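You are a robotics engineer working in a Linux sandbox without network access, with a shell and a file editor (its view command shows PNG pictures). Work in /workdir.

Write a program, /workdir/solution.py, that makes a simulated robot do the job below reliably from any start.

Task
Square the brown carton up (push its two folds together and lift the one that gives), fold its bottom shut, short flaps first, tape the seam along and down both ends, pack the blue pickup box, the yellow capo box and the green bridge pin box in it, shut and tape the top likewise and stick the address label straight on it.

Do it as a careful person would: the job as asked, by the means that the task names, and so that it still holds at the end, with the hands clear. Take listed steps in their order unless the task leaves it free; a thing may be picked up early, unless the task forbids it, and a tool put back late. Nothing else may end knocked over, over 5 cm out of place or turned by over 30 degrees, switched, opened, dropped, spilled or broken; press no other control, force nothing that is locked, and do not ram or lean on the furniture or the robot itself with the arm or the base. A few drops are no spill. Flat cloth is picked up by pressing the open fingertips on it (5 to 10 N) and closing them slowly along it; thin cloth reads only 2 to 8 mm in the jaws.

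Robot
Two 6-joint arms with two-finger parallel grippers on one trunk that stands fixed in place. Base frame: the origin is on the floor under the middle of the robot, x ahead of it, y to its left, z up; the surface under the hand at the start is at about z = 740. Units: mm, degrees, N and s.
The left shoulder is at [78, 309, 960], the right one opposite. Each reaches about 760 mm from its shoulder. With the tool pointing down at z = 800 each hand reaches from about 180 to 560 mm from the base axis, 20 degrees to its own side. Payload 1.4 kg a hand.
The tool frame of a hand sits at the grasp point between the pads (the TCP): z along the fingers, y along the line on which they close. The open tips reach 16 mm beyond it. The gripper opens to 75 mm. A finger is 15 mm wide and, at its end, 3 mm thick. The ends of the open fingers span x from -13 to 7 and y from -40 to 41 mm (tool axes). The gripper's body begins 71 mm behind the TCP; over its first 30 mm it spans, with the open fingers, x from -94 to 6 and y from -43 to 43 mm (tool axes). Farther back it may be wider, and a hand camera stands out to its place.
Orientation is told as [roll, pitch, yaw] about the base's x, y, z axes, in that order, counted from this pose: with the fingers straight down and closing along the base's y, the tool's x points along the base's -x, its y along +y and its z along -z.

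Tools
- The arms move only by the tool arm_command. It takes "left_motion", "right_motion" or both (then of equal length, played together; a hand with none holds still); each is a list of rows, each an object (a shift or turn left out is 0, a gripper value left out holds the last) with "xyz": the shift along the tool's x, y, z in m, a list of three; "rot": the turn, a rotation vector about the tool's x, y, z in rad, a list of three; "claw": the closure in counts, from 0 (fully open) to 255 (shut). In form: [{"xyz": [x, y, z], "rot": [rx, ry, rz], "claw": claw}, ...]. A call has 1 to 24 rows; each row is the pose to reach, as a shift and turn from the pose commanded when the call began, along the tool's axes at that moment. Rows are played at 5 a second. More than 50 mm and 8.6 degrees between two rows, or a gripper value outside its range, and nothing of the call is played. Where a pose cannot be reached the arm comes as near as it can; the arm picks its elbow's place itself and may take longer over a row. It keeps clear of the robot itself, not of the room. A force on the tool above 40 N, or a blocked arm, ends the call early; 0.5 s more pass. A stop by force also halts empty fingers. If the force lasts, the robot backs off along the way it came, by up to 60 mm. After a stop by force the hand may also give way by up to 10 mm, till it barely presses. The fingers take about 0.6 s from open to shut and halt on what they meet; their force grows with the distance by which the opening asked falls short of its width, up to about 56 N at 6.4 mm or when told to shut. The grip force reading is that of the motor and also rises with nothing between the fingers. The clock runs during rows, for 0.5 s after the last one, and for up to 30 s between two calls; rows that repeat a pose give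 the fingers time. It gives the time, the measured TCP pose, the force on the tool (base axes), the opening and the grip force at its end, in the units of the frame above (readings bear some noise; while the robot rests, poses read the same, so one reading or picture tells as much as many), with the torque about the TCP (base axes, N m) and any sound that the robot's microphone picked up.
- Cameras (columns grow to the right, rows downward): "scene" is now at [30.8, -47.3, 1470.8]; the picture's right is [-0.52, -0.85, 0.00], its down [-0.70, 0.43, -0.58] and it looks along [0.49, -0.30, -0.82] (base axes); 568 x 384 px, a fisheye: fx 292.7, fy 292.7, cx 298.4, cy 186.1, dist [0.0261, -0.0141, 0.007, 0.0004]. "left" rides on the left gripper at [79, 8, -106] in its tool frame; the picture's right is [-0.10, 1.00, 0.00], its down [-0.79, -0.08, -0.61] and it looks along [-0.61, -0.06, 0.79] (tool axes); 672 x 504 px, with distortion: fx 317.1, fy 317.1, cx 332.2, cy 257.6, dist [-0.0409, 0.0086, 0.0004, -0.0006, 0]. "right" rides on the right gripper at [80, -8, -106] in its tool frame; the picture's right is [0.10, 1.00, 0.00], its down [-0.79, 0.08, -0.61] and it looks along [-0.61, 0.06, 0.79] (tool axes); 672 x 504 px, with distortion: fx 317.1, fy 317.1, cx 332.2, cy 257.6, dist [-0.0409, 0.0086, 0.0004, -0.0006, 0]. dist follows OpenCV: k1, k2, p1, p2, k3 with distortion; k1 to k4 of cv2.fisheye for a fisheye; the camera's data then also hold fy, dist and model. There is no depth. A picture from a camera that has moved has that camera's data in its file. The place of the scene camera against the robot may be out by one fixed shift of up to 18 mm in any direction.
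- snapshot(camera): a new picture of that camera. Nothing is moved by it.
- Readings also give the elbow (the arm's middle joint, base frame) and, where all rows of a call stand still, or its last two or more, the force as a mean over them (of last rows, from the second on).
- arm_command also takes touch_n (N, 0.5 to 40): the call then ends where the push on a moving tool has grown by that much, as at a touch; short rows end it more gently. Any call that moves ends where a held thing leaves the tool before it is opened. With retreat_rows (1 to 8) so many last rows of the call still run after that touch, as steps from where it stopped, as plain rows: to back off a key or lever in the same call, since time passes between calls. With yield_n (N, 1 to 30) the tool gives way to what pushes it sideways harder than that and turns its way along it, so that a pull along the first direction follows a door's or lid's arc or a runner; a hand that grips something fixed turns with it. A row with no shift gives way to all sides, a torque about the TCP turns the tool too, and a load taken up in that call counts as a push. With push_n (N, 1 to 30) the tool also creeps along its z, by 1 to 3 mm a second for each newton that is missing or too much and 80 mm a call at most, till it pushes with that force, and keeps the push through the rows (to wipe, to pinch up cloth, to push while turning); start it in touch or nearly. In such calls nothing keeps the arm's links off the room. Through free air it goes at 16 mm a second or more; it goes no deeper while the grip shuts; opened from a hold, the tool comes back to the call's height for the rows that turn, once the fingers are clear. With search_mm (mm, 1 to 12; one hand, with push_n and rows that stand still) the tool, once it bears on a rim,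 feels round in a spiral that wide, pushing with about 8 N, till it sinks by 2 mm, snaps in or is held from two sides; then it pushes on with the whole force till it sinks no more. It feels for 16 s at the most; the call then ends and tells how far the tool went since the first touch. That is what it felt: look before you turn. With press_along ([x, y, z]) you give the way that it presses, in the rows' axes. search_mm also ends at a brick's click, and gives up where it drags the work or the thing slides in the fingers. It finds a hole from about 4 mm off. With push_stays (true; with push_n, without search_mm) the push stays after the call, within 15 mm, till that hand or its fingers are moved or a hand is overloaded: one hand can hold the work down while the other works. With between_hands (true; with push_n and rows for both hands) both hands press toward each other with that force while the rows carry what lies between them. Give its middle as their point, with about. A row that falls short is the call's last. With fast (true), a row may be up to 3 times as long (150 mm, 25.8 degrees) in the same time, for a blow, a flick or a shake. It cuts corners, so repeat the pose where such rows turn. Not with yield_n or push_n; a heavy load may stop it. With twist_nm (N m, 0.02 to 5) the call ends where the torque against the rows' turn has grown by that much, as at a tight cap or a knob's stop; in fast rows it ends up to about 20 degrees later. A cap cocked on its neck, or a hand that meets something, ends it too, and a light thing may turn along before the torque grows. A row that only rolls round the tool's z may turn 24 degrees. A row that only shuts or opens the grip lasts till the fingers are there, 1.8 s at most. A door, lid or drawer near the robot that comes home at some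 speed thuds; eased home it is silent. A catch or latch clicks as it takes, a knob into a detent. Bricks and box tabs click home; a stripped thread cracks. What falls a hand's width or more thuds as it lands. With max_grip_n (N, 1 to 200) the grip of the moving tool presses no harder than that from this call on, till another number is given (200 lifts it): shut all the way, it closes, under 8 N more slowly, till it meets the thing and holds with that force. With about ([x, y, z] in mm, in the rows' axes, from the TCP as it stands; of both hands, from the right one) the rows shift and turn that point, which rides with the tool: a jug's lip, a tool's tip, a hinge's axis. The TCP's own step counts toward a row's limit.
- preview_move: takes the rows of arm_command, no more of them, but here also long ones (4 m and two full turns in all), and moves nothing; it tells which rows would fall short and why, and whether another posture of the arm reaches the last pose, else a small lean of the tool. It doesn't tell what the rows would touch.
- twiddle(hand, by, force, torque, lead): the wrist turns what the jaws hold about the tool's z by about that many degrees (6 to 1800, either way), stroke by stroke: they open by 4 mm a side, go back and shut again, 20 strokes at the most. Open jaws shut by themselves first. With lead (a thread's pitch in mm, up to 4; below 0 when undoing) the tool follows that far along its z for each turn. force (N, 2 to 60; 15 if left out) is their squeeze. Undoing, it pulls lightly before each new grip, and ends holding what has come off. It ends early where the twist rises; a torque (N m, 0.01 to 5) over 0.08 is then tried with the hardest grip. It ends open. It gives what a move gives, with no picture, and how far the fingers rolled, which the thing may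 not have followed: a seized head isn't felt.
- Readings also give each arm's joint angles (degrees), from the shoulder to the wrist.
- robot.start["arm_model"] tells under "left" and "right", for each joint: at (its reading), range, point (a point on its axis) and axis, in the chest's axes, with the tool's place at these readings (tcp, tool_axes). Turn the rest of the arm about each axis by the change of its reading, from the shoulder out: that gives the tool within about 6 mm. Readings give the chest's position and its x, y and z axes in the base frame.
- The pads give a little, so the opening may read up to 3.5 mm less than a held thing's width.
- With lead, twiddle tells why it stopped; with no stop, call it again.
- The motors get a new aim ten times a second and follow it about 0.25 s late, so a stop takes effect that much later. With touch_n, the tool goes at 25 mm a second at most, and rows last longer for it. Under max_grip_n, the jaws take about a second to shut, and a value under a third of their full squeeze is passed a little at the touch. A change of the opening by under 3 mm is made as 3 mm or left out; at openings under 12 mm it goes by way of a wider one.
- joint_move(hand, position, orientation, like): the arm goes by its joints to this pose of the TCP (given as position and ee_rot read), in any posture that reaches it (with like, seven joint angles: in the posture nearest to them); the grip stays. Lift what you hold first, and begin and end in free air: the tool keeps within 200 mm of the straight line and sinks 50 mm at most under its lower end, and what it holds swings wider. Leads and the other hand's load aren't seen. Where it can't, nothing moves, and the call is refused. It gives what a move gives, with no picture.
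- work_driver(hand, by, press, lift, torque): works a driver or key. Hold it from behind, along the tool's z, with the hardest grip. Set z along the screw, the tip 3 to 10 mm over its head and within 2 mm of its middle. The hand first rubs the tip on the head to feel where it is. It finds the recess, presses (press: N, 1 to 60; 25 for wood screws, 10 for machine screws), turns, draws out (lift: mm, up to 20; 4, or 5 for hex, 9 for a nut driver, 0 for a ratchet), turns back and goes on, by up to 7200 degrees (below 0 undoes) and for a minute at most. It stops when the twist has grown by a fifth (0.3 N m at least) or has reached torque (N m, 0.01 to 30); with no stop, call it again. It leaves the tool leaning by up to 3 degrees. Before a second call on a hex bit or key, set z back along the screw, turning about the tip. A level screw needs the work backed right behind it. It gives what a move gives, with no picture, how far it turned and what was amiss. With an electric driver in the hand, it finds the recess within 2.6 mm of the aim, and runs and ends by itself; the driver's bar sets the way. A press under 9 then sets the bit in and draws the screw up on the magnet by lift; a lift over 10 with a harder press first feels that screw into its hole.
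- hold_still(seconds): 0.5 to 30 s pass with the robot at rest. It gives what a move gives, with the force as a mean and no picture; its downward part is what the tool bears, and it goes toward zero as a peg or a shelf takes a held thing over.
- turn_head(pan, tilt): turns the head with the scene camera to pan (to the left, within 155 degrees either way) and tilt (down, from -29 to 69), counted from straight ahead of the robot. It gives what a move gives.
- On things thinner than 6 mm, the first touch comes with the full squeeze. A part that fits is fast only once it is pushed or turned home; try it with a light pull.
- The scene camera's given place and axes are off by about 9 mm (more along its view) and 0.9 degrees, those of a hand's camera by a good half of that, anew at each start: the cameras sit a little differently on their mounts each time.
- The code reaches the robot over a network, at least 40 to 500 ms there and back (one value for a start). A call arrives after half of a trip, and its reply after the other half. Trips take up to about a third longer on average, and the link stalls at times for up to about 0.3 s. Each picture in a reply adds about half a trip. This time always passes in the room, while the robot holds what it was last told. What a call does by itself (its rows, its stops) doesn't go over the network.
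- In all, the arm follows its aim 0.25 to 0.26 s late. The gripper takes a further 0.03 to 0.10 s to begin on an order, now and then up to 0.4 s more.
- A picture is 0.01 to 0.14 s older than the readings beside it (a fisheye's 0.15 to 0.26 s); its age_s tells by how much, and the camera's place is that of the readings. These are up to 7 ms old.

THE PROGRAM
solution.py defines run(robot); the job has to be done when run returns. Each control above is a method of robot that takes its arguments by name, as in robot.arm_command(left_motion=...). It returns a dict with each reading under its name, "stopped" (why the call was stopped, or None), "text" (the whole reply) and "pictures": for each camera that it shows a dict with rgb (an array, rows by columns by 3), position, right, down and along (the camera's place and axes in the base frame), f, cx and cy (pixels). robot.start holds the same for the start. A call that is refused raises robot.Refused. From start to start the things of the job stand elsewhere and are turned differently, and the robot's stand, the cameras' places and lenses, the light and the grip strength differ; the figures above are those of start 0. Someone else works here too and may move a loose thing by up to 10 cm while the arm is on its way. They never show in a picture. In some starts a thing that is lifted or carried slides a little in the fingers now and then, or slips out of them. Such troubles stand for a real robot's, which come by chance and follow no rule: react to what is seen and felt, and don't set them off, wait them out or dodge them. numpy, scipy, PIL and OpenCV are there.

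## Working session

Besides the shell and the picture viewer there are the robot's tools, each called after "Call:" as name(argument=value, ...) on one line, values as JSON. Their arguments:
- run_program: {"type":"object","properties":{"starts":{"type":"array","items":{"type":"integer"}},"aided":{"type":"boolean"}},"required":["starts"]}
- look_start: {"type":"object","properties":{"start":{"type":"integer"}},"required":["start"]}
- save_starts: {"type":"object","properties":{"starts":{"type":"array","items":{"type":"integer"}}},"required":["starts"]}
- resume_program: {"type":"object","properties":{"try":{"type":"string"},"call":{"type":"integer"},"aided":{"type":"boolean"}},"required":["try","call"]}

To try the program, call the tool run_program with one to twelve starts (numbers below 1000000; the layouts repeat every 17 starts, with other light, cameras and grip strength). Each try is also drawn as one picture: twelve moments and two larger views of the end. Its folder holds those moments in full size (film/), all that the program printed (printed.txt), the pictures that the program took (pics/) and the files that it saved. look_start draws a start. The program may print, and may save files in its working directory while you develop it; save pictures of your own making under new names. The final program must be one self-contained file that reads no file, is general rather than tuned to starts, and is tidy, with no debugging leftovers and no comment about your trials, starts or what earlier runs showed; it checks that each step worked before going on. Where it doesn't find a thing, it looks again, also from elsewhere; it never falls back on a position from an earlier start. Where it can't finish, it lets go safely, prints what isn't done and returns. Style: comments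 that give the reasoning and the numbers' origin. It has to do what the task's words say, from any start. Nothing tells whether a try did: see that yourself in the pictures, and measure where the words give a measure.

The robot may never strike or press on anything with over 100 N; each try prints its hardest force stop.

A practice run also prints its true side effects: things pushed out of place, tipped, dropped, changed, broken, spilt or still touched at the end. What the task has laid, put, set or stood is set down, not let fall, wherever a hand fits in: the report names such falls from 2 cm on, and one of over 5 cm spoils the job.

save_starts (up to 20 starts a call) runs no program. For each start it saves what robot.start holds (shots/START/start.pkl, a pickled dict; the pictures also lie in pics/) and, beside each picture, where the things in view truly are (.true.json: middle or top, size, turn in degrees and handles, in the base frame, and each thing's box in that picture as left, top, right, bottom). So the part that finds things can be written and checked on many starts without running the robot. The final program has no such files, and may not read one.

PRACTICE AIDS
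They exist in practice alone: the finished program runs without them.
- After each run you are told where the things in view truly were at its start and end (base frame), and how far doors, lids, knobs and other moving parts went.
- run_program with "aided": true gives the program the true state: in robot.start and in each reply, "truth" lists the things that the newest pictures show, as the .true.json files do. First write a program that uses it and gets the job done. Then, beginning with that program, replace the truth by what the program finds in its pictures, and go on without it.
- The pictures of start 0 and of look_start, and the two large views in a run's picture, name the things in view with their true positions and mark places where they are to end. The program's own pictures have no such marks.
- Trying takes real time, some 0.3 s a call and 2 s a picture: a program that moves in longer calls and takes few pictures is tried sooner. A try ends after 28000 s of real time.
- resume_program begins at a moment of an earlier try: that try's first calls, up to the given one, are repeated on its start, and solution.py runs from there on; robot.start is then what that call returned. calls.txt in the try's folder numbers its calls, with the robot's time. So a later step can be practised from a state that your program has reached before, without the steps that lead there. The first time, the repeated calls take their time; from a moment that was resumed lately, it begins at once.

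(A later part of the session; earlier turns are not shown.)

```bash
cd /workdir && cat src/a_core.py src/b_view.py
```

```text
import collections
import functools
import itertools
import pickle  #dev

import cv2
import numpy as np
from scipy.optimize import least_squares
from scipy.spatial.distance import cdist
from scipy.spatial.transform import Rotation

X, Y, Z = np.eye(3)
NONE = np.zeros(3)
TABLE = 740.0


class Trouble(Exception):
    """A step did not come off, and going on would do harm."""


class Unreachable(Trouble):
    """No posture of the arm can do a step from where the things are."""


# ---------------------------------------------------------------- geometry

def unit(v):
    return np.asarray(v, float) / np.linalg.norm(v)


def cosd(a):
    return np.cos(np.radians(a))


def sind(a):
    return np.sin(np.radians(a))


def atan2d(y, x):
    return np.degrees(np.arctan2(y, x))


def wrap(a, period=360):
    return (a + period / 2) % period - period / 2


def rot_x(a):
    c, s = cosd(a), sind(a)
    return np.array([[1, 0, 0], [0, c, -s], [0, s, c]])


def rot_y(a):
    c, s = cosd(a), sind(a)
    return np.array([[c, 0, s], [0, 1, 0], [-s, 0, c]])


def rot_z(a):
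    c, s = cosd(a), sind(a)
    return np.array([[c, -s, 0], [s, c, 0], [0, 0, 1]])


def turn(vector):
    """The rotation about a vector by its length in degrees."""
    return cv2.Rodrigues(np.radians(np.asarray(vector, float)))[0]


def turn_of(R):
    return np.degrees(Rotation.from_matrix(R).as_rotvec())


def rpy(roll, pitch, yaw):
    """Tool axes for the robot's roll, pitch and yaw (all 0: fingers down)."""
    return rot_z(yaw) @ rot_y(pitch) @ rot_x(roll) @ np.diag([-1.0, 1.0, -1.0])


def axes(z, x):
    """Axes with this z, and with x as near the given one as can be."""
    z = unit(z)
    x = unit(x - z * (z @ x))
    return np.column_stack([x, np.cross(z, x), z])


def cross_matrix(v):
    return np.cross(np.eye(3), v[..., None, :])


# -------------------------------------------------------------------- arms

# Lengths in mm, from robot.start["arm_model"] and matched to the pose readings.
UPPER_ARM, FOREARM, WRIST_LINK = 264.0, np.array([245.0, 0, 60]), 74.0
WRIST_TO_TCP = np.array([44.0, 0, 166.3])           # in tool axes
TOOL_IN_WRIST = np.array([[0, 0, 1.0], [0, 1, 0], [-1, 0, 0]])
JOINT_LOW = np.array([-148, -88, 2, -88, 2, -118.0])
JOINT_HIGH = np.array([173, 118, 175, 88, 178, 118.0])
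JOINT_LOW[2] = 20       # the elbow is straight at 14 degrees, and near there the arm is hard to steer
# The joints are springs (N m/rad: torque read over lag) with dry friction, which leaves
# each of them short of its aim by this many degrees.
JOINT_SPRING = np.array([80, 80, 80, 10, 10, 10.0])
JOINT_STICK = np.array([0.2, 0.62, 0.56, 0.42, 0.48, 0.36])
MOST_LEAD = 110.0   # an arm that stays about 120 mm short of its command counts as blocked
TIP = 16.0          # the fingertips reach so far beyond the TCP
OPEN = 75.0


class Pose:
    """A place of the tool, with what it is to exert there: a force (N) and a moment (N m)."""

    def __init__(self, p, R, force=NONE, moment=NONE):
        self.p, self.R = np.array(p, float), R
        self.force, self.moment = np.array(force, float), np.array(moment, float)

    def shifted(self, by):
        return Pose(self.p + by, self.R, self.force, self.moment)

    def pushing(self, force, at=None):
        """The same place with one more force, which acts at the given point."""
        lever = NONE if at is None else (at - self.p) / 1000
        return Pose(self.p, self.R, self.force + force, self.moment + np.cross(lever, force))

    def toward(self, other, t):
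        R = self.R @ turn(t * turn_of(self.R.T @ other.R))
        return Pose(self.p + t * (other.p - self.p), R, self.force + t * (other.force - self.force),
                    self.moment + t * (other.moment - self.moment))

    def apart(self, other):
        return np.linalg.norm(other.p - self.p), np.linalg.norm(turn_of(self.R.T @ other.R))


def tip_at(point, R):
    return Pose(point - TIP * R[:, 2], R)


class Arm:
    """One arm: its geometry, its errors as calibrated, and what it was last told."""

    def __init__(self, name):
        self.name, self.side = name, 1 if name == "right" else -1
        self.base = np.array([60.0, -300 * self.side, 960])
        self.offset, self.shift = np.zeros(6), np.zeros(3)      # true = read + these
        self.camera = None                  # the hand camera's place and axes in the tool frame
        self.q = self.width = None          # joints and opening as read
        self.told = None                    # the commanded pose, from which the rows count
        self.goal = None                    # where the tool is meant to be, truly
        self.heading, self.trim = np.zeros(6), np.zeros(6)
        self.load = None                    # balls (x, y, z, radius) round what the hand carries
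        self.weight, self.weight_at = 0.0, NONE     # its weight (N), and where that acts, in the tool frame

    def chain(self, q):
        """Points on the six joint axes, the axes, and the tool's pose, for ideal joints."""
        R = rot_z(self.side * q[0])
        points, along = [self.base, self.base + 20 * R[:, 0]], [self.side * Z, R[:, 1]]
        for angle, link in ((q[1], UPPER_ARM * Z), (q[2] - 90, FOREARM), (q[3], WRIST_LINK * X)):
            R = R @ rot_y(angle)
            points.append(points[-1] + R @ link)
            along.append(R[:, 1])
        along[-1] = -self.side * R[:, 2]
        R = R @ rot_z(-self.side * (q[4] - 90))
        points.append(points[-1])
        along.append(self.side * R[:, 0])
        R = R @ rot_x(self.side * q[5]) @ TOOL_IN_WRIST
        return np.array(points), np.array(along), Pose(points[-1] + R @ WRIST_TO_TCP, R)

    def solve(self, p, R):
        """Ideal joints for a pose, elbow up; far outside the limits where it is out of reach."""
        wrist = p - R @ WRIST_TO_TCP - self.base
        yaw = atan2d(wrist[1], wrist[0])
        M = rot_z(-yaw) @ R @ TOOL_IN_WRIST.T
        swing, dip = np.degrees(np.arcsin(np.clip(M[1, 0], -1, 1))), atan2d(-M[2, 0], M[0, 0])
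        M = rot_z(-swing) @ rot_y(-dip) @ M
        out = np.hypot(wrist[0], wrist[1]) - 20 - WRIST_LINK * cosd(dip)
        up = wrist[2] + WRIST_LINK * sind(dip)
        span = np.hypot(out, up)
        cosine = (UPPER_ARM ** 2 + span ** 2 - FOREARM @ FOREARM) / (2 * UPPER_ARM * span)
        if abs(cosine) > 1:
            return JOINT_HIGH + 30 + 100 * (abs(cosine) - 1)
        shoulder = 90 - atan2d(up, out) - np.degrees(np.arccos(cosine))
        forearm = atan2d(FOREARM[2], FOREARM[0]) - atan2d(up - UPPER_ARM * cosd(shoulder),
                                                          out - UPPER_ARM * sind(shoulder))
        return np.array([self.side * yaw, shoulder, forearm - shoulder + 90, dip - forearm,
                         90 - self.side * swing, self.side * atan2d(M[2, 1], M[1, 1])])

    def pose_at(self, q):
        """The tool's true pose where the joints read q."""
        return self.chain(q + self.offset)[2].shifted(self.shift)

    def joints_for(self, pose):
        """What the joints read when the tool is truly at this pose."""
        return self.solve(pose.p - self.shift, pose.R) - self.offset

    @property
    def pose(self):
        return self.pose_at(self.q)

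    def jacobian(self, q):
        points, along, tool = self.chain(q)
        return np.hstack([np.cross(along, (tool.p - points) / 1000), along]).T

    def wind_up(self, pose, q):
        """How far the joints must be told beyond q for their springs to bear the load and exert the pose's push."""
        if self.weight:
            pose = pose.pushing(self.weight * Z, pose.p + pose.R @ self.weight_at)
        if not (pose.force.any() or pose.moment.any()):
            return np.zeros(6)
        jacobian = self.jacobian(q)
        wound = jacobian.T @ np.r_[pose.force, pose.moment] / JOINT_SPRING
        return np.degrees(wound) * min(1, MOST_LEAD / (1e-9 + 1000 * np.linalg.norm(jacobian[:3] @ wound)))

    def force_at(self, point):
        """The force that the tool exerts at a point, from how far the joints lag behind their command."""
        idle = self.wind_up(self.pose, self.q)
        lag = self.solve(self.told.p, self.told.R) - self.q - JOINT_STICK * self.heading - self.trim - idle
        per_newton = np.column_stack([self.wind_up(self.pose.pushing(axis, point), self.q) - idle for axis in np.eye(3)])
        return np.linalg.lstsq(per_newton / JOINT_STICK[:, None], lag / JOINT_STICK, rcond=None)[0]

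    def room(self, pose):
        """Degrees left to the nearest joint limit, at the pose and at the command for it."""
        q = self.joints_for(pose)
        both = np.array([q, q + self.wind_up(pose, q)])
        return min((both - JOINT_LOW).min(), (JOINT_HIGH - both).min())

    def command_for(self, pose):
        """The pose to command so that the tool comes to this one, with its load and friction."""
        q = self.joints_for(pose)
        step = q - self.joints_for(self.goal)
        self.heading = np.clip(self.heading + step / 0.15, -1, 1)
        self.goal = pose
        q = q + self.wind_up(pose, q) + JOINT_STICK * self.heading + self.trim
        return self.chain(np.clip(q, JOINT_LOW + 0.3, JOINT_HIGH - 0.3))[2]

    def line(self, poses, speed, spin=35.0):
        """Rows from the present goal straight through the poses, at so many mm and degrees a second."""
        rows, last = [], self.goal
        for pose in poses:
            mm, degrees = last.apart(pose)
            newtons = np.linalg.norm(pose.force - last.force)
            n = int(np.ceil(max(5 * mm / speed, 5 * degrees / spin, newtons / 2.5, 1e-6)))
            rows += [last.toward(pose, (i + 1) / n) for i in range(n)]
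            last = pose
        return rows

    def swing(self, first, last, step=38.0, angle=7.0):
        """Rows from one pose to another with all joints turning evenly."""
        a, b = self.joints_for(first), self.joints_for(last)
        probe = [self.pose_at(a + (b - a) * t) for t in np.linspace(0, 1, 9)]
        gaps = np.array([p.apart(q) for p, q in zip(probe, probe[1:])]).max(0)
        n = int(np.ceil(8 * max(gaps[0] / step, gaps[1] / angle, 1e-6)))
        rows = []
        for t in np.arange(1, n + 1) / n:
            at, load = self.pose_at(a + (b - a) * t), first.toward(last, t)
            rows.append(Pose(at.p, at.R, load.force, load.moment))
        return rows


def claw(width):
    return int(np.clip(round(255 * (1 - width / OPEN)), 0, 255))


class Body:
    """The robot, moved in true poses."""

    def __init__(self, robot):
        self.robot = robot
        self.left, self.right = self.arms = Arm("left"), Arm("right")
        self.head = (NONE, np.eye(3))       # the scene camera's error, in its own axes
        self.greys = {}                     # each camera's colour cast and brightness
        self.heard = []
        self.take(robot.start)
        self.start_afresh()
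        self.adrift = False                 # whether the commanded poses are known only roughly

    def take(self, reply):
        self.reply = reply
        for arm in self.arms:
            read = Pose(reply[arm.name + "_position"], rpy(*reply[arm.name + "_ee_rot"]))
            arm.q, arm.width = arm.solve(read.p, read.R), reply[arm.name + "_grip_width"]
        for line in reply["text"].splitlines():
            if line.startswith("heard: "):
                self.heard += line[7:].split(", ")

    def start_afresh(self):
        """At the start and after any stop, both arms count their rows from where they are read."""
        self.adrift = True
        for arm in self.arms:
            arm.told, arm.goal = arm.chain(arm.q)[2], arm.pose
            arm.heading, arm.trim = np.zeros(6), np.zeros(6)

    def pin_down(self):
        """Makes the commanded poses certain again by giving them outright; for hands in free air."""
        for arm in self.arms if self.adrift else ():
            position, angles = self.reply[arm.name + "_position"], self.reply[arm.name + "_ee_rot"]
            self.take(self.robot.joint_move(hand=arm.name, position=list(position), orientation=list(angles),
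                                            like=list(self.reply[arm.name + "_joint angles"])))
            DEV.note('pinned', arm.name, arm.told.p - position, arm.chain(arm.q)[2].p - position)  #dev
            arm.told, arm.goal = Pose(position, rpy(*angles)), arm.pose
        self.adrift = False

    def play(self, paths, widths=None, **options):
        """Plays a list of poses for each arm, together."""
        for arm, path in paths.items():
            if min(arm.room(pose) for pose in path) < -2:
                DEV.note('dry', 'unreachable', [(i, len(path), p.p, arm.joints_for(p).round()) for i, p in enumerate(path) if arm.room(p) < -2][::3])  #dev
                raise Unreachable(f"the {arm.name} arm cannot reach")
        aims = [{arm: arm.command_for(path[min(i, len(path) - 1)]) for arm, path in paths.items()}
                for i in range(max(map(len, paths.values())))]
        while aims:
            aims = self.send(aims, widths or {}, options)

    def send(self, aims, widths, options):
        """Makes one call toward the aims, which are poses to command, and returns those that are left."""
        last, motions = {arm: arm.told for arm in aims[0]}, collections.defaultdict(list)
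        for _ in range(24):
            mm, degrees = np.max([last[arm].apart(aim) for arm, aim in aims[0].items()], 0)
            parts = int(max(mm / 48, degrees / 8.3)) + 1        # a row may be 50 mm and 8.6 degrees
            last = {arm: last[arm].toward(aim, 1 / parts) for arm, aim in aims[0].items()}
            for arm, pose in last.items():
                motions[arm.name + "_motion"].append(
                    {"xyz": (arm.told.R.T @ (pose.p - arm.told.p) / 1000).tolist(),
                     "rot": np.radians(turn_of(arm.told.R.T @ pose.R)).tolist(),
                     **({"claw": claw(widths[arm])} if arm in widths else {})})
            aims = aims[parts == 1:]
            if not aims:
                break
        self.take(self.robot.arm_command(**motions, **options))
        for arm, pose in last.items():
            arm.told = pose
        DEV.moved(self, last)  #dev
        stopped = self.reply["stopped"]
        if stopped and "left the tool" in stopped and all(arm.load is None for arm in last):
            # A flap has slid from between the fingers, which does no harm.
            wanted, self.adrift = {arm: arm.told for arm in self.arms}, True
            for arm in self.arms:
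                arm.told = arm.chain(arm.q)[2]
            return [wanted] + [{**wanted, **aim} for aim in aims]
        if stopped or "out of reach" in self.reply["text"]:
            self.start_afresh()
            for arm in () if stopped else self.arms:
                # The command is now some way short of a row. The motors' torque tells about where.
                wrench = np.r_[self.reply[arm.name + "_contact_force"], self.reply[arm.name + "_wrist_torque"]]
< truncated lines 339-388 >
... 14, (0.1, 0.22, 3, 4)),
          "blue mat": (146, 11, (0.1, 0.22, 3, 4))}
SHADES = {"white": ((-0.9, 0.25), (0, 1)), "dark": ((-0.8, -0.3), (1, 0))}     # by the log of the brightness


def sample(image, pixels):
    """The picture's values at any array of pixels; 0 outside of it."""
    flat = np.asarray(pixels, np.float32).reshape(-1, 2)
    padded = np.vstack([flat, np.zeros((-len(flat) % 256 + 256, 2), np.float32)]).reshape(-1, 256, 2)
    values = cv2.remap(image, padded, None, cv2.INTER_LINEAR).reshape(-1, *image.shape[2:])
    return values[:len(flat)].reshape(*np.shape(pixels)[:-1], *image.shape[2:])


def stacked(blocks):
    return [np.array([getattr(block, key) for block in blocks]) for key in ("p", "R", "half")]


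def reach_into(eye, points, blocks):
    """How far beyond each point the ray from the eye first meets a block (mm; infinite if never)."""
    p, R, half = stacked(blocks)
    way = points.reshape(-1, 3) - eye
    far = np.linalg.norm(way, axis=1)
    step = 1 / ((way / far[:, None]) @ R + 1e-12)
    middle, wide = ((p - eye)[:, None] @ R) * step, half[:, None] * abs(step)
    enter, leave = (middle - wide).max(2), (middle + wide).min(2)
    return (np.where((enter < leave) & (enter > 0), enter, np.inf).min(0) - far).reshape(points.shape[:-1])


class View:
    """A picture with the true place of its camera."""

    def __init__(self, picture, body, camera):
        self.rgb, self.name, self.body = picture["rgb"], camera, body
        self.K = np.array([[picture["f"], 0, picture["cx"]], [0, picture["fy"], picture["cy"]], [0, 0, 1]])
        self.dist, self.fisheye = np.array(picture["dist"], float), picture["model"] == "fisheye"
        u, _, v = np.linalg.svd(np.column_stack([picture["right"], picture["down"], picture["along"]]))
        self.given = Pose(picture["position"], u @ v)
        self.arm = {"left": body.left, "right": body.right}.get(camera)
        self.postures = [(arm, arm.q, arm.width) for arm in body.arms]
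        self.paints = {}
        if self.arm:
            self.q = self.arm.q
            if self.arm.camera is None:
                tool = self.arm.chain(self.q)[2]
                self.arm.camera = (tool.R.T @ (self.given.p - tool.p), tool.R.T @ self.given.R)
        self.place()

    def place(self, play=np.zeros(6)):
        """Works out the camera's pose from the calibration; play is this picture's own error."""
        if self.arm:
            carrier, (p, R) = self.arm.pose_at(self.q + play), self.arm.camera
        else:
            carrier, (p, R) = Pose(self.given.p + 3 * play[:3], self.given.R @ turn(play[3:] / 4)), self.body.head
        self.p, self.R = carrier.p + carrier.R @ p, carrier.R @ R

    def rays(self, pixels):
        """Unit directions of pixels, in the camera's axes."""
        undistort = cv2.fisheye.undistortPoints if self.fisheye else cv2.undistortPoints
        flat = undistort(np.array(pixels, float).reshape(-1, 1, 2), self.K, self.dist)[:, 0]
        rays = np.column_stack([flat, np.ones(len(flat))])
        return rays / np.linalg.norm(rays, axis=1, keepdims=True)

    def lens(self, v):
        """Pixels of points given in the camera's axes."""
        k = self.dist
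        if self.fisheye:
            r = np.hypot(v[..., 0], v[..., 1]) + 1e-9
            a = np.arctan2(r, v[..., 2])
            s = a * (1 + k[0] * a ** 2 + k[1] * a ** 4 + k[2] * a ** 6 + k[3] * a ** 8) / r
            x, y = v[..., 0] * s, v[..., 1] * s
        else:
            depth = np.maximum(v[..., 2], 0.3 * np.linalg.norm(v, axis=-1))
            a, b = v[..., 0] / depth, v[..., 1] / depth
            r = a * a + b * b
            s = 1 + k[0] * r + k[1] * r ** 2 + k[4] * r ** 3
            x = a * s + 2 * k[2] * a * b + k[3] * (r + 2 * a * a)
            y = b * s + k[2] * (r + 2 * b * b) + 2 * k[3] * a * b
        return np.stack([self.K[0, 0] * x + self.K[0, 2], self.K[1, 1] * y + self.K[1, 2]], -1)

    def pixels(self, points):
        return self.lens((points - self.p) @ self.R)

    def clear(self):
        """Mask of the pixels that the robot's arms leave free."""
        mask = np.full(self.rgb.shape[:2], 255, np.uint8)
        for arm, q, width in self.postures:
            tool, joints = arm.pose_at(q), arm.chain(q + arm.offset)[0] + arm.shift
            parts = [tool.p + part @ tool.R.T for part in (PALM, finger_points(width, 1), finger_points(width, -1))]
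            if arm is not self.arm:
                limbs = [(*joints[k:k + 2], 42) for k in range(4)] + [
                    (tool.p + tool.R @ [-44, 0, -100], joints[4], 42), (tool.p + tool.R @ [84, 0, -116], joints[4], 26),
                    (joints[4], joints[4] - 75 * arm.side * arm.chain(q + arm.offset)[1][4], 40)]
                parts += [np.vstack([a + (b - a) * t + radius * BALL for t in ends]) for a, b, radius in limbs
                          for ends in ((0, 0.5), (0.5, 1))]
            for part in parts:
                v = (part - self.p) @ self.R
                if (v[:, 2] > 0.3 * np.linalg.norm(v, axis=1)).any():
                    cv2.fillConvexPoly(mask, cv2.convexHull(self.lens(v).astype(np.int32)), 0)
        return cv2.erode(mask, np.ones((15, 15) if self.arm else (5, 5), np.uint8))

    def sees(self, points, blocks=()):
        """Which of the points are in the picture, and hidden neither by the robot nor by the blocks."""
        v = (points - self.p) @ self.R
        pixels = self.lens(v)
        free = (sample(self.clear, pixels) == 255) & (v[..., 2] > 0.45 * np.linalg.norm(v, axis=-1))
        return free & (reach_into(self.p, points, [DECK, *blocks]) > -1.5)

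    def colours(self):
        """Hue (degrees), saturation and lightness of each pixel, against the room's grey."""
        logs = np.log(cv2.GaussianBlur(self.rgb.astype(np.float32), (0, 0), 0.8) + 4)
        tint = logs[..., ::2] - logs[..., 1:2]
        usable = (self.clear > 0) & (self.rgb[..., 1] > 40) & (self.rgb.max(2) < 250)
        some, levels, grey = tint[usable][::7], logs[..., 1][usable][::7], self.body.greys.get(self.name)
        if grey is None:
            grey = np.zeros(2)
            for within in (0.3, 0.15, 0.1):
                near = np.linalg.norm(some - grey, axis=1) < within
                grey = np.median(some[near], 0)
            grey = self.body.greys[self.name] = np.r_[grey, np.median(levels[near])].astype(np.float32)
        red, blue = cv2.split(tint - grey[:2])
        return np.degrees(np.arctan2(blue, red)), np.hypot(red, blue), logs[..., 1] - grey[2]

    def paint(self, name):
        """How well, from 0 to 1, each pixel has this colour."""
        if name not in self.paints:
            hue, saturation, lightness = self.colours
            if name in PAINTS:
                middle, wide, strengths = PAINTS[name]
                fits = np.exp(-(wrap(hue - middle) / wide) ** 4) * np.interp(saturation, strengths, (0, 1, 1, 0))
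            else:
                fits = np.interp(lightness, *SHADES[name]) * np.interp(saturation, (0.12, 0.25), (1, 0))
            self.paints[name] = fits.astype(np.float32)
        return self.paints[name]


# ------------------------------------------------------------- calibration
# The hands are up to 6 degrees and 2 cm from where they are read. Nearly all of that is fixed for
# a start: a zero error in each joint, a shift of each arm, and the seats of the cameras. These are
# the values that make the same spots of the room agree in pictures from many postures.

def common_spots(views):
    """Spots seen in three or more pictures: each sighting's picture, spot and ray."""
    sift, found = cv2.SIFT_create(2500, contrastThreshold=0.015, enable_precise_upscale=True), []
    for view in views:
        keys, marks = sift.detectAndCompute(cv2.cvtColor(view.rgb, cv2.COLOR_RGB2GRAY), view.clear)
        pixels = np.round([key.pt for key in keys], 2)
        found.append((pixels, view.rays(pixels), np.sqrt(marks / marks.sum(1, keepdims=True))))
    parent = {}

    def root(a):
        while parent.setdefault(a, a) != a:
            a = parent[a]
        return a

    for i, j in itertools.combinations(range(len(views)), 2):
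        (pix_a, ray_a, mark_a), (pix_b, ray_b, mark_b) = found[i], found[j]
        if not (views[i].arm or views[j].arm):
            continue
        alike = mark_a @ mark_b.T
        a, b = np.arange(len(alike)), alike.argmax(1)
        best, mutual = alike[a, b], alike.argmax(0)[b] == a
        alike[a, b] = 0
        normal = np.cross(ray_a @ views[i].R.T, views[j].p - views[i].p)
        miss = abs((normal * (ray_b[b] @ views[j].R.T)).sum(1)) / np.linalg.norm(normal, axis=1)
        # Lowe's ratio of 0.8, and rays that meet within what the uncalibrated arms allow.
        keep = mutual & (1 - best < 0.64 * (1 - alike.max(1))) & (miss < 0.25)
        a, b = a[keep], b[keep]
        if len(a) < 15:
            continue
        agree = cv2.findEssentialMat(ray_a[a, :2] / ray_a[a, 2:], ray_b[b, :2] / ray_b[b, 2:], np.eye(3),
                                     cv2.RANSAC, 0.995, 1.2 / 317, maxIters=300)[1]
        if agree is not None and agree.sum() >= 15:
            for m, n in zip(a[agree[:, 0] > 0], b[agree[:, 0] > 0]):
                parent[root((i, *pix_a[m]))] = root((j, *pix_b[n]))
    groups = {}
    for sighting in parent:
        groups.setdefault(root(sighting), []).append(sighting)
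    groups = [g for g in groups.values() if len({s[0] for s in g}) == len(g) >= 3]
    if len(groups) < 100:
        raise Trouble("the cameras see too little to calibrate the arms")
    picture = np.array([s[0] for g in groups for s in g])
    spot = np.array([k for k, g in enumerate(groups) for _ in g])
    rays = np.array([views[s[0]].rays(s[1:])[0] for g in groups for s in g])
    return picture, spot, rays


def calibrate(body, views):
    """Bundle adjustment of the arms' and cameras' errors. Returns the spots."""
    picture, spot, rays = common_spots(views)
    n, m = len(views), spot.max() + 1
    seats = [arm.camera for arm in body.arms]
    # Expected sizes: joint zeros, arm shift, camera seat (mm, degrees); scene camera; play per picture.
    spread = np.r_[[.4, .4, .4, 3, 3, 3, 10, 10, 10, 3, 3, 3, .35, .35, .35] * 2,
                   [9, 9, 9, .6, .6, .6], [.1, .1, .1, .2, .2, .2] * n]

    def cameras(x):
        for arm, (p, R), e in zip(body.arms, seats, x[:30].reshape(2, 15)):
            arm.offset, arm.shift, arm.camera = e[:6], e[6:9], (p + e[9:12], R @ turn(e[12:]))
        body.head = (x[30:33], turn(x[33:36]))
        for view, play in zip(views, x[36:].reshape(n, 6)):
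            view.place(play)
        return np.array([view.p for view in views]), np.array([view.R for view in views])

    def total(index, size, values):
        out = np.zeros((size,) + values.shape[1:])
        np.add.at(out, index, values)
        return out

    x = np.zeros(len(spread))
    P, R = cameras(x)
    across = np.stack([np.cross(rays, Y), np.cross(rays, np.cross(rays, Y))], 1)
    across *= 317 / np.linalg.norm(across, axis=2, keepdims=True)       # a miss then counts in pixels
    way = np.einsum("nij,nj->ni", R[picture], rays)
    guess = P[picture] + way * np.clip((TABLE + 40 - P[picture, 2]) / np.minimum(way[:, 2], -.1), 100, 900)[:, None]
    off_ray = 1.01 * np.eye(3) - way[:, :, None] * way[:, None]
    spots = np.linalg.solve(total(spot, m, off_ray), total(spot, m, off_ray @ guess[..., None]))[..., 0]
    for scale in (30, 20, 10, 5, 3, 2, 1, 1, .7, .7, .7, .7):           # ever less is forgiven
        chain = np.zeros((n, 6, len(x)))
        for k in range(42):     # the pictures' own errors don't interact, so six trials serve them all
            step = np.zeros(len(x))
            step[k if k < 36 else slice(k, None, 6)] = 1e-2
            P2, R2 = cameras(x + step)
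            rate = np.hstack([P2 - P, np.radians(turn_of(R2 @ R.transpose(0, 2, 1)))]) / 1e-2
            chain[np.arange(n), :, k if k < 36 else k + 6 * np.arange(n)] = rate
        chain = chain.reshape(6 * n, -1)
        v = spots[spot] - P[picture]
        far = np.linalg.norm(v, axis=1)[:, None, None]
        world = across @ R[picture].transpose(0, 2, 1)
        miss = world @ v[..., None] / far
        by_spot = (world - miss * v[:, None] / far) / far
        by_camera = np.concatenate([-by_spot, by_spot @ cross_matrix(v)], 2)
        weight = 2 / (scale ** 2 + (miss ** 2).sum(1, keepdims=True))
        spot_t, camera_t = (weight * by_spot).transpose(0, 2, 1), (weight * by_camera).transpose(0, 2, 1)
        inverse = np.linalg.inv(total(spot, m, spot_t @ by_spot) + 1e-5 * np.eye(3))
        pull = total(spot, m, spot_t @ miss)
        link = np.zeros((n, 6, m, 3))
        link[picture, :, spot] = camera_t @ by_spot
        linked = np.einsum("cpi,pij->cpj", link.reshape(6 * n, m, 3), inverse).reshape(6 * n, -1)
        link = link.reshape(6 * n, -1)
        normal = -linked @ link.T           # the spots are eliminated (Schur complement)
        for i, block in enumerate(total(picture, n, camera_t @ by_camera)):
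            normal[6 * i:6 * i + 6, 6 * i:6 * i + 6] += block
        slope = total(picture, n, camera_t @ miss).ravel() - linked @ pull.ravel()
        step = -np.linalg.solve(chain.T @ normal @ chain + np.diag(spread ** -2), chain.T @ slope + x / spread ** 2)
        x = x + step
        spots = spots - (inverse @ (pull + (link.T @ chain @ step).reshape(m, 3, 1)))[..., 0]
        P, R = cameras(x)
    DEV.note('calib', x[:36].round(2).tolist(), 'play', x[36:].reshape(n, 6).std(0).round(2), m, np.median(np.linalg.norm(miss, axis=1)))  #dev
    return spots


def aimed(eye, target, roll, arm):
    """The pose at which a hand camera at the eye has the target just clear of the fingertips."""
    R = axes(np.subtract(target, eye), -Z) @ rot_z(roll) @ rot_y(20)
    return Pose(eye - R @ [80, -8 * arm.side, -106], R)


# Eye, target and roll of the pictures for the calibration: all at least 20 cm above the table, toward
# the printed things on it, with the wrists turned every way.
SURVEY = {
    "left": [((230, 330, 1090), (560, 200, 740), 45), ((200, 200, 1000), (600, 60, 760), -10),
             ((250, 250, 1130), (560, 0, 760), -60), ((300, 200, 1060), (520, -150, 760), -20),
             ((300, 100, 1080), (440, 100, 740), -35), ((230, 30, 1080), (560, 20, 740), 25),
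             ((260, 100, 1110), (540, -120, 760), 40), ((200, 30, 1020), (620, -120, 780), 75),
             ((220, 120, 980), (640, -100, 800), 10)],
    "right": [((230, -480, 1080), (560, -400, 740), -45), ((200, -330, 1000), (600, -220, 780), 10),
              ((240, -380, 1100), (560, -180, 760), 55), ((300, -280, 1060), (520, 60, 760), 20),
              ((290, -100, 1080), (460, 60, 740), 35), ((220, -80, 1060), (560, -140, 760), -25),
              ((260, -180, 1110), (540, 20, 760), -40), ((200, -100, 1020), (620, -60, 780), -75),
              ((220, -200, 980), (640, -80, 800), -10)]}
```

```bash
cd /workdir && cat src/c_plan.py src/c_sight.py src/d_carton.py
```

```text
# ------------------------------------------------------ keeping clear of things

class Block:
    """A box-shaped piece of the room."""

    def __init__(self, centre, R, size):
        self.p, self.R, self.half = np.array(centre, float), R, np.array(size, float) / 2

    def at(self, x=0.0, y=0.0, z=0.0):
        return self.p + self.R @ [x, y, z]

    def skin(self):
        """Its corners, and the middles of its edges and faces."""
        return self.p + (np.sign(BALL) * self.half) @ self.R.T


ROOM = [Block([600, 0, TABLE - 200], np.eye(3), [2000, 3000, 400]),     # the table's plane
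        Block([20, 0, 790], np.eye(3), [254, 760, 204]),                # the deck that bears the arms
        Block([0, 0, 1000], np.eye(3), [90, 150, 1000])]                # the head's mast
DECK = ROOM[1]
LENS = 20       # the radius of a hand's camera


def hand_shape(width):
    """Balls (x, y, z, radius) in the tool frame that stand for the fingers, palm, motor and camera."""
    balls = []
    for side in (1, -1):
        end, root = finger_points(width, side).reshape(2, 4, 3)
        for t in (0, 0.15, 0.33, 0.55, 0.78, 1):
            corners = end + t * (root - end)
            balls += [[*p, 0] for p in corners]
            if t > 0.3:
                balls += [[*(corners[0] + corners[2]) / 2, 0], [*(corners[1] + corners[3]) / 2, 0]]
    balls += [[x, y, -82, 14] for x in (-82, -44, -6) for y in (-33, 0, 33)]
    balls += [[-44, 0, z, 34] for z in (-115, -140)] + [[5, 0, -140, 10], [30, 0, -132, 10], [55, 0, -124, 10], [84, 0, -116, LENS]]
    return np.array(balls, float)


class Shape:
    """An arm with its hand at one opening and what it carries (balls in the tool frame)."""

    def __init__(self, arm, width, load=None):
        self.arm, self.balls = arm, hand_shape(width)
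        # The fingertips may touch; farther back, more room is wanted, up to 12 mm.
        self.want = np.clip(0.2 * (TIP - self.balls[:, 2]) - 3, -3, 12)
        if load is not None:
            self.balls, self.want = np.vstack([self.balls, load]), np.r_[self.want, np.zeros(len(load))]

    def spheres(self, pose, as_told=False):
        """Middles, radii and wanted room of the balls of the hand, its load, the wrist and the forearm.

        as_told gives them as the robot itself reckons them: at the commanded pose, and uncalibrated.
        """
        q = self.arm.joints_for(pose)
        if as_told:
            joints, along, pose = self.arm.chain(q + self.arm.wind_up(pose, q))
        else:
            joints, along, _ = self.arm.chain(q + self.arm.offset)
            joints = joints + self.arm.shift
        elbow, wrist, swivel = joints[2:5]
        back = -self.arm.side * along[4]        # the side on which the swivel's motor stands out
        reach = unit(wrist - elbow)
        tube = turn(np.degrees(np.arctan2(FOREARM[2], FOREARM[0])) * along[3]) @ reach
        limb = [[*swivel, 36], [*swivel + 45 * back, 36], [*swivel + 72 * back, 38], [*wrist, 40],
                [*(wrist + swivel) / 2 + 25 * back, 36], [*elbow, 44]]
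        limb += [[*wrist - mm * tube, 35] for mm in (45, 90, 135, 180, 225)]
        limb = np.array(limb)
        return (np.vstack([pose.p + self.balls[:, :3] @ pose.R.T, limb[:, :3]]), np.r_[self.balls[:, 3], limb[:, 3]],
                np.r_[self.want, [5] * len(limb)])


class Obstacles:
    """Blocks to keep clear of, and the other arm: its shape, followed by one or more poses."""

    def __init__(self, blocks, other=None):
        self.p, self.R, self.half = stacked(ROOM + list(blocks))
        self.other = other and {told: [np.concatenate(part) for part in zip(*(other[0].spheres(pose, told) for pose in other[1:]))]
                                for told in (False, True)}

    def gaps(self, points, which=slice(None)):
        """How far each point is from each block (the table comes first); below 0 within."""
        out = abs((points - self.p[which, None]) @ self.R[which]) - self.half[which, None]
        return np.linalg.norm(np.maximum(out, 0), axis=2) + np.minimum(out.max(2), 0)

    def spare(self, shape, pose):
        """Millimetres of room beyond what is wanted, where it is least."""
        points, radii, want = shape.spheres(pose)
        gap = self.gaps(points).min(0)
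        # The robot itself keeps its commanded poses off its deck, the camera by a wider margin...
        told = shape.spheres(pose, True)[0]
        gap = np.minimum(gap, self.gaps(told, slice(1, 2))[0] + want - np.where(radii == LENS, 28, 12))
        if self.other:
            middles, sizes, _ = self.other[False]
            gap = np.minimum(gap, (cdist(points, middles) - sizes).min(1) - 6)
            # ...and the commanded wrists and forearms (the big balls) about 4 cm from the other arm.
            middles, sizes, _ = self.other[True]
            between = cdist(told, middles) - sizes - 40 + want[:, None]
            gap = np.minimum(gap, np.where(np.maximum(radii[:, None], sizes) > 34, between, np.inf).min(1))
        return (gap - radii - want).min()


def room_between(some, others):
    """The least distance between two sets of blocks, as far as their skin points tell."""
    return min(Obstacles(a).gaps(np.vstack([block.skin() for block in b]), slice(len(ROOM), None)).min()
               for a, b in ((some, others), (others, some)))


def ease(shape, stations, at_least=-np.inf):
    """How well an arm does at (pose, obstacles) stations: below 0 it can't, and 1 is ample."""
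    worst = 1.0
    for pose, obstacles in stations:
        room = shape.arm.room(pose)
        worst = min(worst, room / 12, room / 2)
        if worst > at_least:
            # Since the fingertips touch, 3 mm to spare is the most that a working pose can have.
            worst = min(worst, obstacles.spare(shape, pose) / 6 + 0.6)
        if worst <= at_least:
            break
    return worst


def best_of(options, what, least=-0.5):
    """Of (cost, shape, stations, answer) options, the answer whose ease less its cost is greatest."""
    score, best, its_ease = -np.inf, None, -np.inf
    for cost, shape, stations, answer in sorted(options, key=lambda option: option[0]):
        if 1 - cost <= score:
            break
        found = ease(shape, stations, score + cost)
        if found - cost > score:
            score, best, its_ease = found - cost, answer, found
            DEV.best = shape, stations, answer  #dev
    DEV.chose(what, its_ease, score)  #dev
    if its_ease < least:
        raise Unreachable(f"no way to {what}")
    return best


def route(shape, obstacles, first, last):
    """Rows for a free way between two poses: the shortest clear one over up to two stops."""
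    arm, chance = shape.arm, np.random.default_rng(0)
    a, b = arm.joints_for(first), arm.joints_for(last)
    ends = [min(obstacles.spare(shape, pose), 14) - 1 for pose in (first, last)]

    def stop(end, t, wide):
        """A posture near one end, or on the way, and higher up."""
        pose = arm.pose_at(a + t * (b - a)) if end is None else end
        lift = chance.uniform(0, 1.5) * Z - chance.uniform(0, 1) * pose.R[:, 2] + chance.normal(0, 0.3, 3)
        q = arm.joints_for(pose.shifted(wide * lift))
        if (q > JOINT_HIGH + 25).all():
            q = arm.joints_for(pose) + chance.normal(0, 12, 6) - [0, 15, 0, 15, 0, 0]
        return np.clip(q + chance.normal(0, wide / 25, 6), JOINT_LOW + 8, JOINT_HIGH - 8)

    ways = [[a, b]]
    for wide in np.repeat([50, 90, 140, 200], 25):
        ways += [[a, stop(None, chance.uniform(0.2, 0.8), wide), b], [a, stop(first, 0, wide), stop(last, 1, wide), b]]
    ways.sort(key=lambda way: np.linalg.norm(np.diff(way, axis=0) * [2, 2, 2, 1, 1, 0.5], axis=1).sum())
    best = (-np.inf, None)
    for way in ways:
        poses = [first] + [Pose(at.p, at.R, last.force, last.moment) for at in map(arm.pose_at, way[1:-1])] + [last]
        rows, worst = [row for p, q in zip(poses, poses[1:]) for row in arm.swing(p, q)], 0.0
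        for row in rows[len(rows) // 2:] + rows[:len(rows) // 2]:
            # Near its ends a way can't have more room than they have.
            want = min(14, *(end + (0.15 - min(end, 0) / 60) * np.linalg.norm(row.p - pose.p)
                             for end, pose in zip(ends, (first, last))))
            worst = min(worst, obstacles.spare(shape, row) - want)
            if worst <= best[0]:
                break
        if worst > best[0]:
            best = (worst, rows)
        if worst == 0:
            break
    DEV.note('route', arm.name, round(best[0], 1), len(best[1]), np.round(ends), [round(obstacles.spare(shape, r)) for r in best[1]] if min(ends) < -6 else '')  #dev
    if best[0] < -22:
        raise Trouble(f"no free way for the {arm.name} arm")
    return best[1]


# ------------------------------------------------------- fitting models to pictures

class Disc(Block):
    """A round face; what it hides is taken to be a square within it."""
    ROUND = 1.5     # its radius over half of that square's side

    def __init__(self, centre, R, radius):
        super().__init__(centre, R, [2 * radius / self.ROUND] * 2 + [0.2])


def contour(block, eye, step):
    """Points of a block's outline as seen from the eye (in its half sizes), and the line's direction there."""
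    if isinstance(block, Disc):
        angles = np.linspace(0, 360, int(10 * block.half[0] / step) + 4)[1:]
        return (block.ROUND * np.column_stack([cosd(angles), sind(angles), 0 * angles]),
                np.column_stack([-sind(angles), cosd(angles), 0 * angles]))
    eye, points, ways = (eye - block.p) @ block.R, [np.zeros((0, 3))], [np.zeros((0, 3))]
    for i, j, k in ((0, 1, 2), (1, 2, 0), (2, 0, 1)):
        n = int(2 * block.half[i] / step)
        for a, b in itertools.product((-1, 1), repeat=2) if n else ():
            if (a * eye[j] > block.half[j]) != (b * eye[k] > block.half[k]):     # just one of its faces shows
                line = np.zeros((n, 3))
                line[:, i], line[:, j], line[:, k] = (2 * np.arange(n) + 1) / n - 1, a, b
                points.append(line)
                ways.append(np.eye(3)[[i] * n])
    return np.vstack(points), np.vstack(ways)


class Outline:
    """The points on the edges of some blocks that a view shows; rim marks those against the background."""

    def __init__(self, view, blocks, others, step, only=None):
        chosen = range(len(blocks)) if only is None else [only]
        found = [contour(blocks[k], view.p, step) for k in chosen]
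        self.view, self.block = view, np.repeat(chosen, [len(local) for local, _ in found])
        self.local, way = (np.vstack(part) for part in zip(*found))
        points = self.points(blocks)
        keep = view.sees(points, [*blocks, *others])
        self.block, self.local, way, points = self.block[keep], self.local[keep], way[keep], points[keep]
        p, R, _ = (part[self.block] for part in stacked(blocks))
        out = np.cross(np.einsum("nij,nj->ni", R, way), points - view.p)
        out *= (np.sign((out * (points - p)).sum(1)) / np.linalg.norm(out, axis=1))[:, None]
        self.rim = np.isinf(reach_into(view.p, points + 2.5 * out, blocks))
        self.pixels = view.pixels(points)
        along = view.pixels(points + np.einsum("nij,nj->ni", R, way)) - self.pixels
        normal = along[:, ::-1] * [1, -1] / np.linalg.norm(along, axis=1, keepdims=True)
        self.normal = normal * np.sign((normal * (view.pixels(points + out) - self.pixels)).sum(1, keepdims=True))

    def points(self, blocks):
        p, R, half = (part[self.block] for part in stacked(blocks))
        return p + np.einsum("nij,nj->ni", R, half * self.local)

    def shifts(self, blocks):
        """By how many pixels the edges move outward if the blocks are placed so."""
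        return ((self.view.pixels(self.points(blocks)) - self.pixels) * self.normal).sum(1)

    def edges(self, paints, reach, most=5):
        """The likeliest edges across each point: how far out they are (pixels), and their merit (0 to 1)."""
        across = np.arange(-reach - 4, reach + 5)
        line = self.pixels[:, None] + across[:, None] * self.normal[:, None]
        colour = sum(sample(self.view.rgb.astype(np.float32), line + k * self.normal[:, None, ::-1] * [1, -1])
                     for k in (-1.5, 0, 1.5)) / 3
        slope = np.linalg.norm(colour[:, 2:] - colour[:, :-2], axis=2) / 2
        slope, before, after = slope[:, 3:-3], slope[:, 2:-4], slope[:, 4:-2]
        level = colour.mean(2)
        contrast = (slope / (10 + (level[:, 2:-6] + level[:, 6:-2]) / 2)) ** 2
        paint = np.choose(self.block[:, None] % len(paints), [sample(self.view.paint(name), line) for name in paints])
        inside, outside = np.maximum(paint[:, :-8], paint[:, 2:-6]), np.minimum(paint[:, 6:-2], paint[:, 8:])
        fits = np.where(self.rim[:, None], 0.2 * inside + 0.8 * np.maximum(inside - outside, 0), 0.5 * inside) + 0.05
        # Grain and the flutes' stripes make slopes of 2 % a pixel; a true edge has 5 % or more.
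        merit = (slope >= before) * (slope > after) * fits * contrast / (contrast + 0.05 ** 2)
        merit *= sample(self.view.clear, line[:, 4:-4]) == 255
        where = across[4:-4] + (after - before) / (2 * np.maximum(2 * slope - before - after, 1e-6))
        best = np.argsort(-merit, axis=1)[:, :most]
        return np.take_along_axis(np.clip(where, -reach, reach), best, 1), np.take_along_axis(merit, best, 1)


STRAY = 0.04    # the merit of "no edge here": weaker edges count for little


def fit(model, x, spread, views, paints, others=(), step=9.0):
    """The parameters at which a model's blocks agree best with the edges in the views.

    spread is how far they may be from x. Also returns the share of its rim that is then seen, from 0 to 1.
    """
    x, spread, n = np.array(x, float), np.array(spread, float), len(x)
    first, chance = x, np.random.default_rng(0)
    for share, starts in ((1, 24), (0.25, 6), (0.05, 1)):
        blocks = model(x)
        outlines = [o for o in (Outline(view, blocks, others, step) for view in views) if len(o.block) > 3]
        if not outlines:
            return x, 0.0
        trials = [model(x + 0.01 * change) for change in np.diag(spread)]
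        rates, found = [], []
        for k, outline in enumerate(outlines):
            # Each picture may be out by a shift of its own: a hand's camera by 0.15 degrees and 0.7 mm.
            far = np.linalg.norm(outline.points(blocks) - outline.view.p, axis=1, keepdims=True)
            rate = np.zeros((len(outline.block), n + 2 * len(outlines)))
            rate[:, :n] = np.column_stack([outline.shifts(trial) for trial in trials]) / 0.01
            rate[:, n + 2 * k:n + 2 * k + 2] = outline.normal * (np.hypot(0.8, 220 / far) if outline.view.arm else 0.5)
            rates.append(rate)
            wide = np.percentile(np.linalg.norm(rate[:, :n], axis=1), 80)
            found.append(outline.edges(paints, int(min(4 + 2 * share * wide, 60))))
        rate, (where, merit) = np.vstack(rates), (np.vstack(part) for part in zip(*found))
        prior = np.r_[(first - x) / spread, np.zeros(2 * len(outlines))]
        moves = np.zeros((starts, len(prior)))
        moves[1:, :n] = chance.normal(0, 0.9 * share, (starts - 1, n))
        loose = share * np.linalg.norm(rate[:, :n], axis=1)
        for part in (0.5, 0.35, 0.25, 0.17, 0.12, 0.08, 0.05, 0.03, 0.01, 0, 0):   # expectation maximisation, ever stricter
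            blur = (part * loose) ** 2 + 0.8 ** 2
            miss = where - (moves @ rate.T)[..., None]
            belief = merit * np.exp(-miss ** 2 / (2 * blur[:, None]))
            total = STRAY + belief.sum(2)
            weight = 0.2 / (blur * total)       # neighbouring points err alike, so five count as one
            normal = (rate.T * (weight * belief.sum(2))[:, None]) @ rate + np.eye(len(prior))
            moves = np.linalg.solve(normal, ((weight * (belief * where).sum(2)) @ rate + prior)[..., None])[..., 0]
        best = np.argmax(0.2 * np.log(total).sum(1) - ((moves - prior) ** 2).sum(1) / 2)
        x = x + spread * moves[best, :n]
    rim = np.concatenate([outline.rim for outline in outlines])
    DEV.fitted = outlines, moves[best, n:].reshape(-1, 2), total[best] > 0.2, np.sqrt(np.diag(np.linalg.inv(normal[best])))[:n] * spread  #dev
    return x, (total[best][rim] > 0.2).sum() / (rim.sum() + 4)


def from_above(views, paint, height, low, high, others=(), step=5.0):
    """A map of a colour on a level plane, as the mean of the views; and the places of its cells."""
    cells = np.stack(np.meshgrid(*map(np.arange, low, high, (step, step)), [height], indexing="ij"), -1)[:, :, 0]
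    seen = [view.sees(cells, others) for view in views]
    found = sum(sees * sample(view.paint(paint), view.pixels(cells)) for view, sees in zip(views, seen))
    return (found / np.maximum(sum(seen), 1)).astype(np.float32), cells


def candidates(views, paint, blocks, low, high, yaws, others=(), most=4, step=5.0):
    """Places (x, y, yaw) at which a colour fills the ground plan of some blocks, and ends round it."""
    reach = int(max(np.linalg.norm(block.p[:2]) + np.linalg.norm(block.half[:2]) for block in blocks) / step) + 6
    # Seen at a slant, a thing smears over any one plane; only its plan is covered both high up and low down.
    (upper, cells), (lower, _) = (from_above(views, paint, blocks[0].p[2] + up * blocks[0].half[2], np.subtract(low, step * reach),
                                             np.add(high, step * reach), others, step) for up in (0.8, -0.8))
    plan = np.minimum(upper, lower)
    grid, scores = np.stack(np.mgrid[-reach:reach + 1, -reach:reach + 1, :1], -1)[:, :, 0] * step, []
    for yaw in yaws:
        inside = np.any([(abs((grid @ rot_z(yaw) - block.p * [1, 1, 0]) @ block.R) <= block.half).all(2) for block in blocks], 0)
        ring = cv2.dilate(inside.astype(np.uint8), np.ones((9, 9), np.uint8)) - inside
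        scores.append(cv2.matchTemplate(plan, (inside / inside.sum() - ring / ring.sum()).astype(np.float32), cv2.TM_CCORR))
    scores, places = np.array(scores), []
    for _ in range(most):
        k, i, j = np.unravel_index(scores.argmax(), scores.shape)
        if scores[k, i, j] > 0.12:
            places.append([*cells[i + reach, j + reach, :2], yaws[k]])
        scores[max(k - 1, 0):k + 2, max(i - 4, 0):i + 5, max(j - 4, 0):j + 5] = -1
    return places


def best_fit(model, starts, spread, views, paints, others=(), step=9.0, ample=0.8):
    """The best of the fits from several starts, which are tried until one is ample."""
    best = (None, 0.0)
    for start in starts:
        found = fit(model, start, spread, views, paints, others, step)
        if 0.25 < found[1] <= ample:        # partly on the thing; from there, the rest may be in reach
            found = max(found, fit(model, found[0], spread, views, paints, others, step), key=lambda found: found[1])
        best = max(best, found, key=lambda found: found[1])
        if best[1] > ample:
            break
    return best


# ------------------------------------------------------------------ the carton

CARD = 3.5
LONG, WIDE, TALL = 220.0, 150.0, 101.5      # inside; the folds hinge at the inner faces
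FLAP = 74.7
FACE = (TALL + CARD) / 2    # from the middle to a shut end
LYING, UPRIGHT, ON_BACK, BOTTOM_UP = 0, 90, 180, 270     # its roll about its length; it comes lying on its front
LEG = 55.0                  # the tape runs so far down the ends; the leaflet shows about 50 mm


class Carton:
    """The carton in its own axes: x along its length to the right, y from its bottom to its top.

    Its origin is the middle of the front wall's inner face, and z points from there into it.
    square is the angle of the folds: 0 when flat, 90 when squared up.
    """
    SIDES = ("front", "right", "back", "left")

    def __init__(self, p, R, square, flaps=None):
        self.p, self.R, self.square = np.array(p, float), R, square
        self.flaps = dict(flaps or {(side, end): 0.0 for side in self.SIDES for end in (-1, 1)})

    def at(self, x=0.0, y=0.0, z=0.0):
        return self.p + self.R @ [x, y, z]

    @property
    def middle(self):
        return self.at(x=WIDE / 2 * cosd(self.square), z=WIDE / 2 * sind(self.square))

    def moved(self, middle, R):
        return Carton(middle - R @ self.R.T @ (self.middle - self.p), R, self.square, self.flaps)

    def folded(self, square, fixed="front"):
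        """The carton with its folds at another angle, and one long wall where it was."""
        shift = self.wall(fixed).p - Carton(self.p, self.R, square).wall(fixed).p
        return Carton(self.p + shift, self.R, square, self.flaps)

    def bent(self, flaps):
        return Carton(self.p, self.R, self.square, {**self.flaps, **flaps})

    @property
    def upper_end(self):
        return 1 if self.R[2, 1] > 0 else -1

    @property
    def way(self):
        """The direction of the seams, to the left."""
        return self.R[:, 0] * np.sign(self.R[1, 0])

    @property
    def near_side(self):
        return "front" if self.R[0, 2] > 0 else "back"

    @property
    def far_side(self):
        return "back" if self.R[0, 2] > 0 else "front"

    def wall(self, side):
        """A wall as a block: x along it, y to the top, z inward."""
        c, s = WIDE * cosd(self.square), WIDE * sind(self.square)
        x, z, angle, length = {"front": (0, 0, 0, LONG), "back": (c, s, 180, LONG),
                               "right": (c / 2 + LONG / 2, s / 2, self.square, WIDE),
                               "left": (c / 2 - LONG / 2, s / 2, self.square + 180, WIDE)}[side]
        R = self.R @ rot_y(-angle)
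        return Block(self.at(x=x, z=z) - CARD / 2 * R[:, 2], R, [length, TALL, CARD])

    def flap(self, side, end, angle=None):
        """A flap (end -1: at the bottom, 1: at the top) as a block in the axes of its wall."""
        wall = self.wall(side)
        R = wall.R @ rot_x(end * (self.flaps[side, end] if angle is None else angle))
        hinge = wall.at(y=end * (TALL / 2 - (0 if side in ("front", "back") else CARD)))    # short ones lie deeper
        return Block(hinge + end * FLAP / 2 * R[:, 1], R, [2 * wall.half[0] - 2 * CARD, FLAP, CARD])

    def blocks(self, without=()):
        return [self.wall(side) for side in self.SIDES] + [self.flap(*key) for key in self.flaps if key not in without]

    @property
    def lowest(self):
        return min(block.p[2] - abs(block.R[2]) @ block.half for block in self.blocks())

    @property
    def roll(self):
        """LYING, BOTTOM_UP, ON_BACK or UPRIGHT."""
        return 90 * round(atan2d(self.R[2, 1], self.R[2, 2]) / 90) % 360

    def set_down(self, middle, R, above=0.0):
        """The carton standing on the table with these axes, its middle over the given point."""
        middle = np.array([middle[0], middle[1], 0.0])
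        return self.moved(middle + (TABLE + above - self.moved(middle, R).lowest) * Z, R)

    def placed(self, x, y, yaw, roll=None):
        return self.set_down((x, y), rot_z(yaw) @ rot_x(self.roll if roll is None else roll))

    def way_to(self, goal, steps):
        """The carton as it turns and shifts evenly to the goal, always on the table."""
        poses = (Pose(self.middle, self.R).toward(Pose(goal.middle, goal.R), t) for t in np.linspace(0, 1, steps + 1))
        return [self.set_down(pose.p, pose.R) for pose in poses]
```

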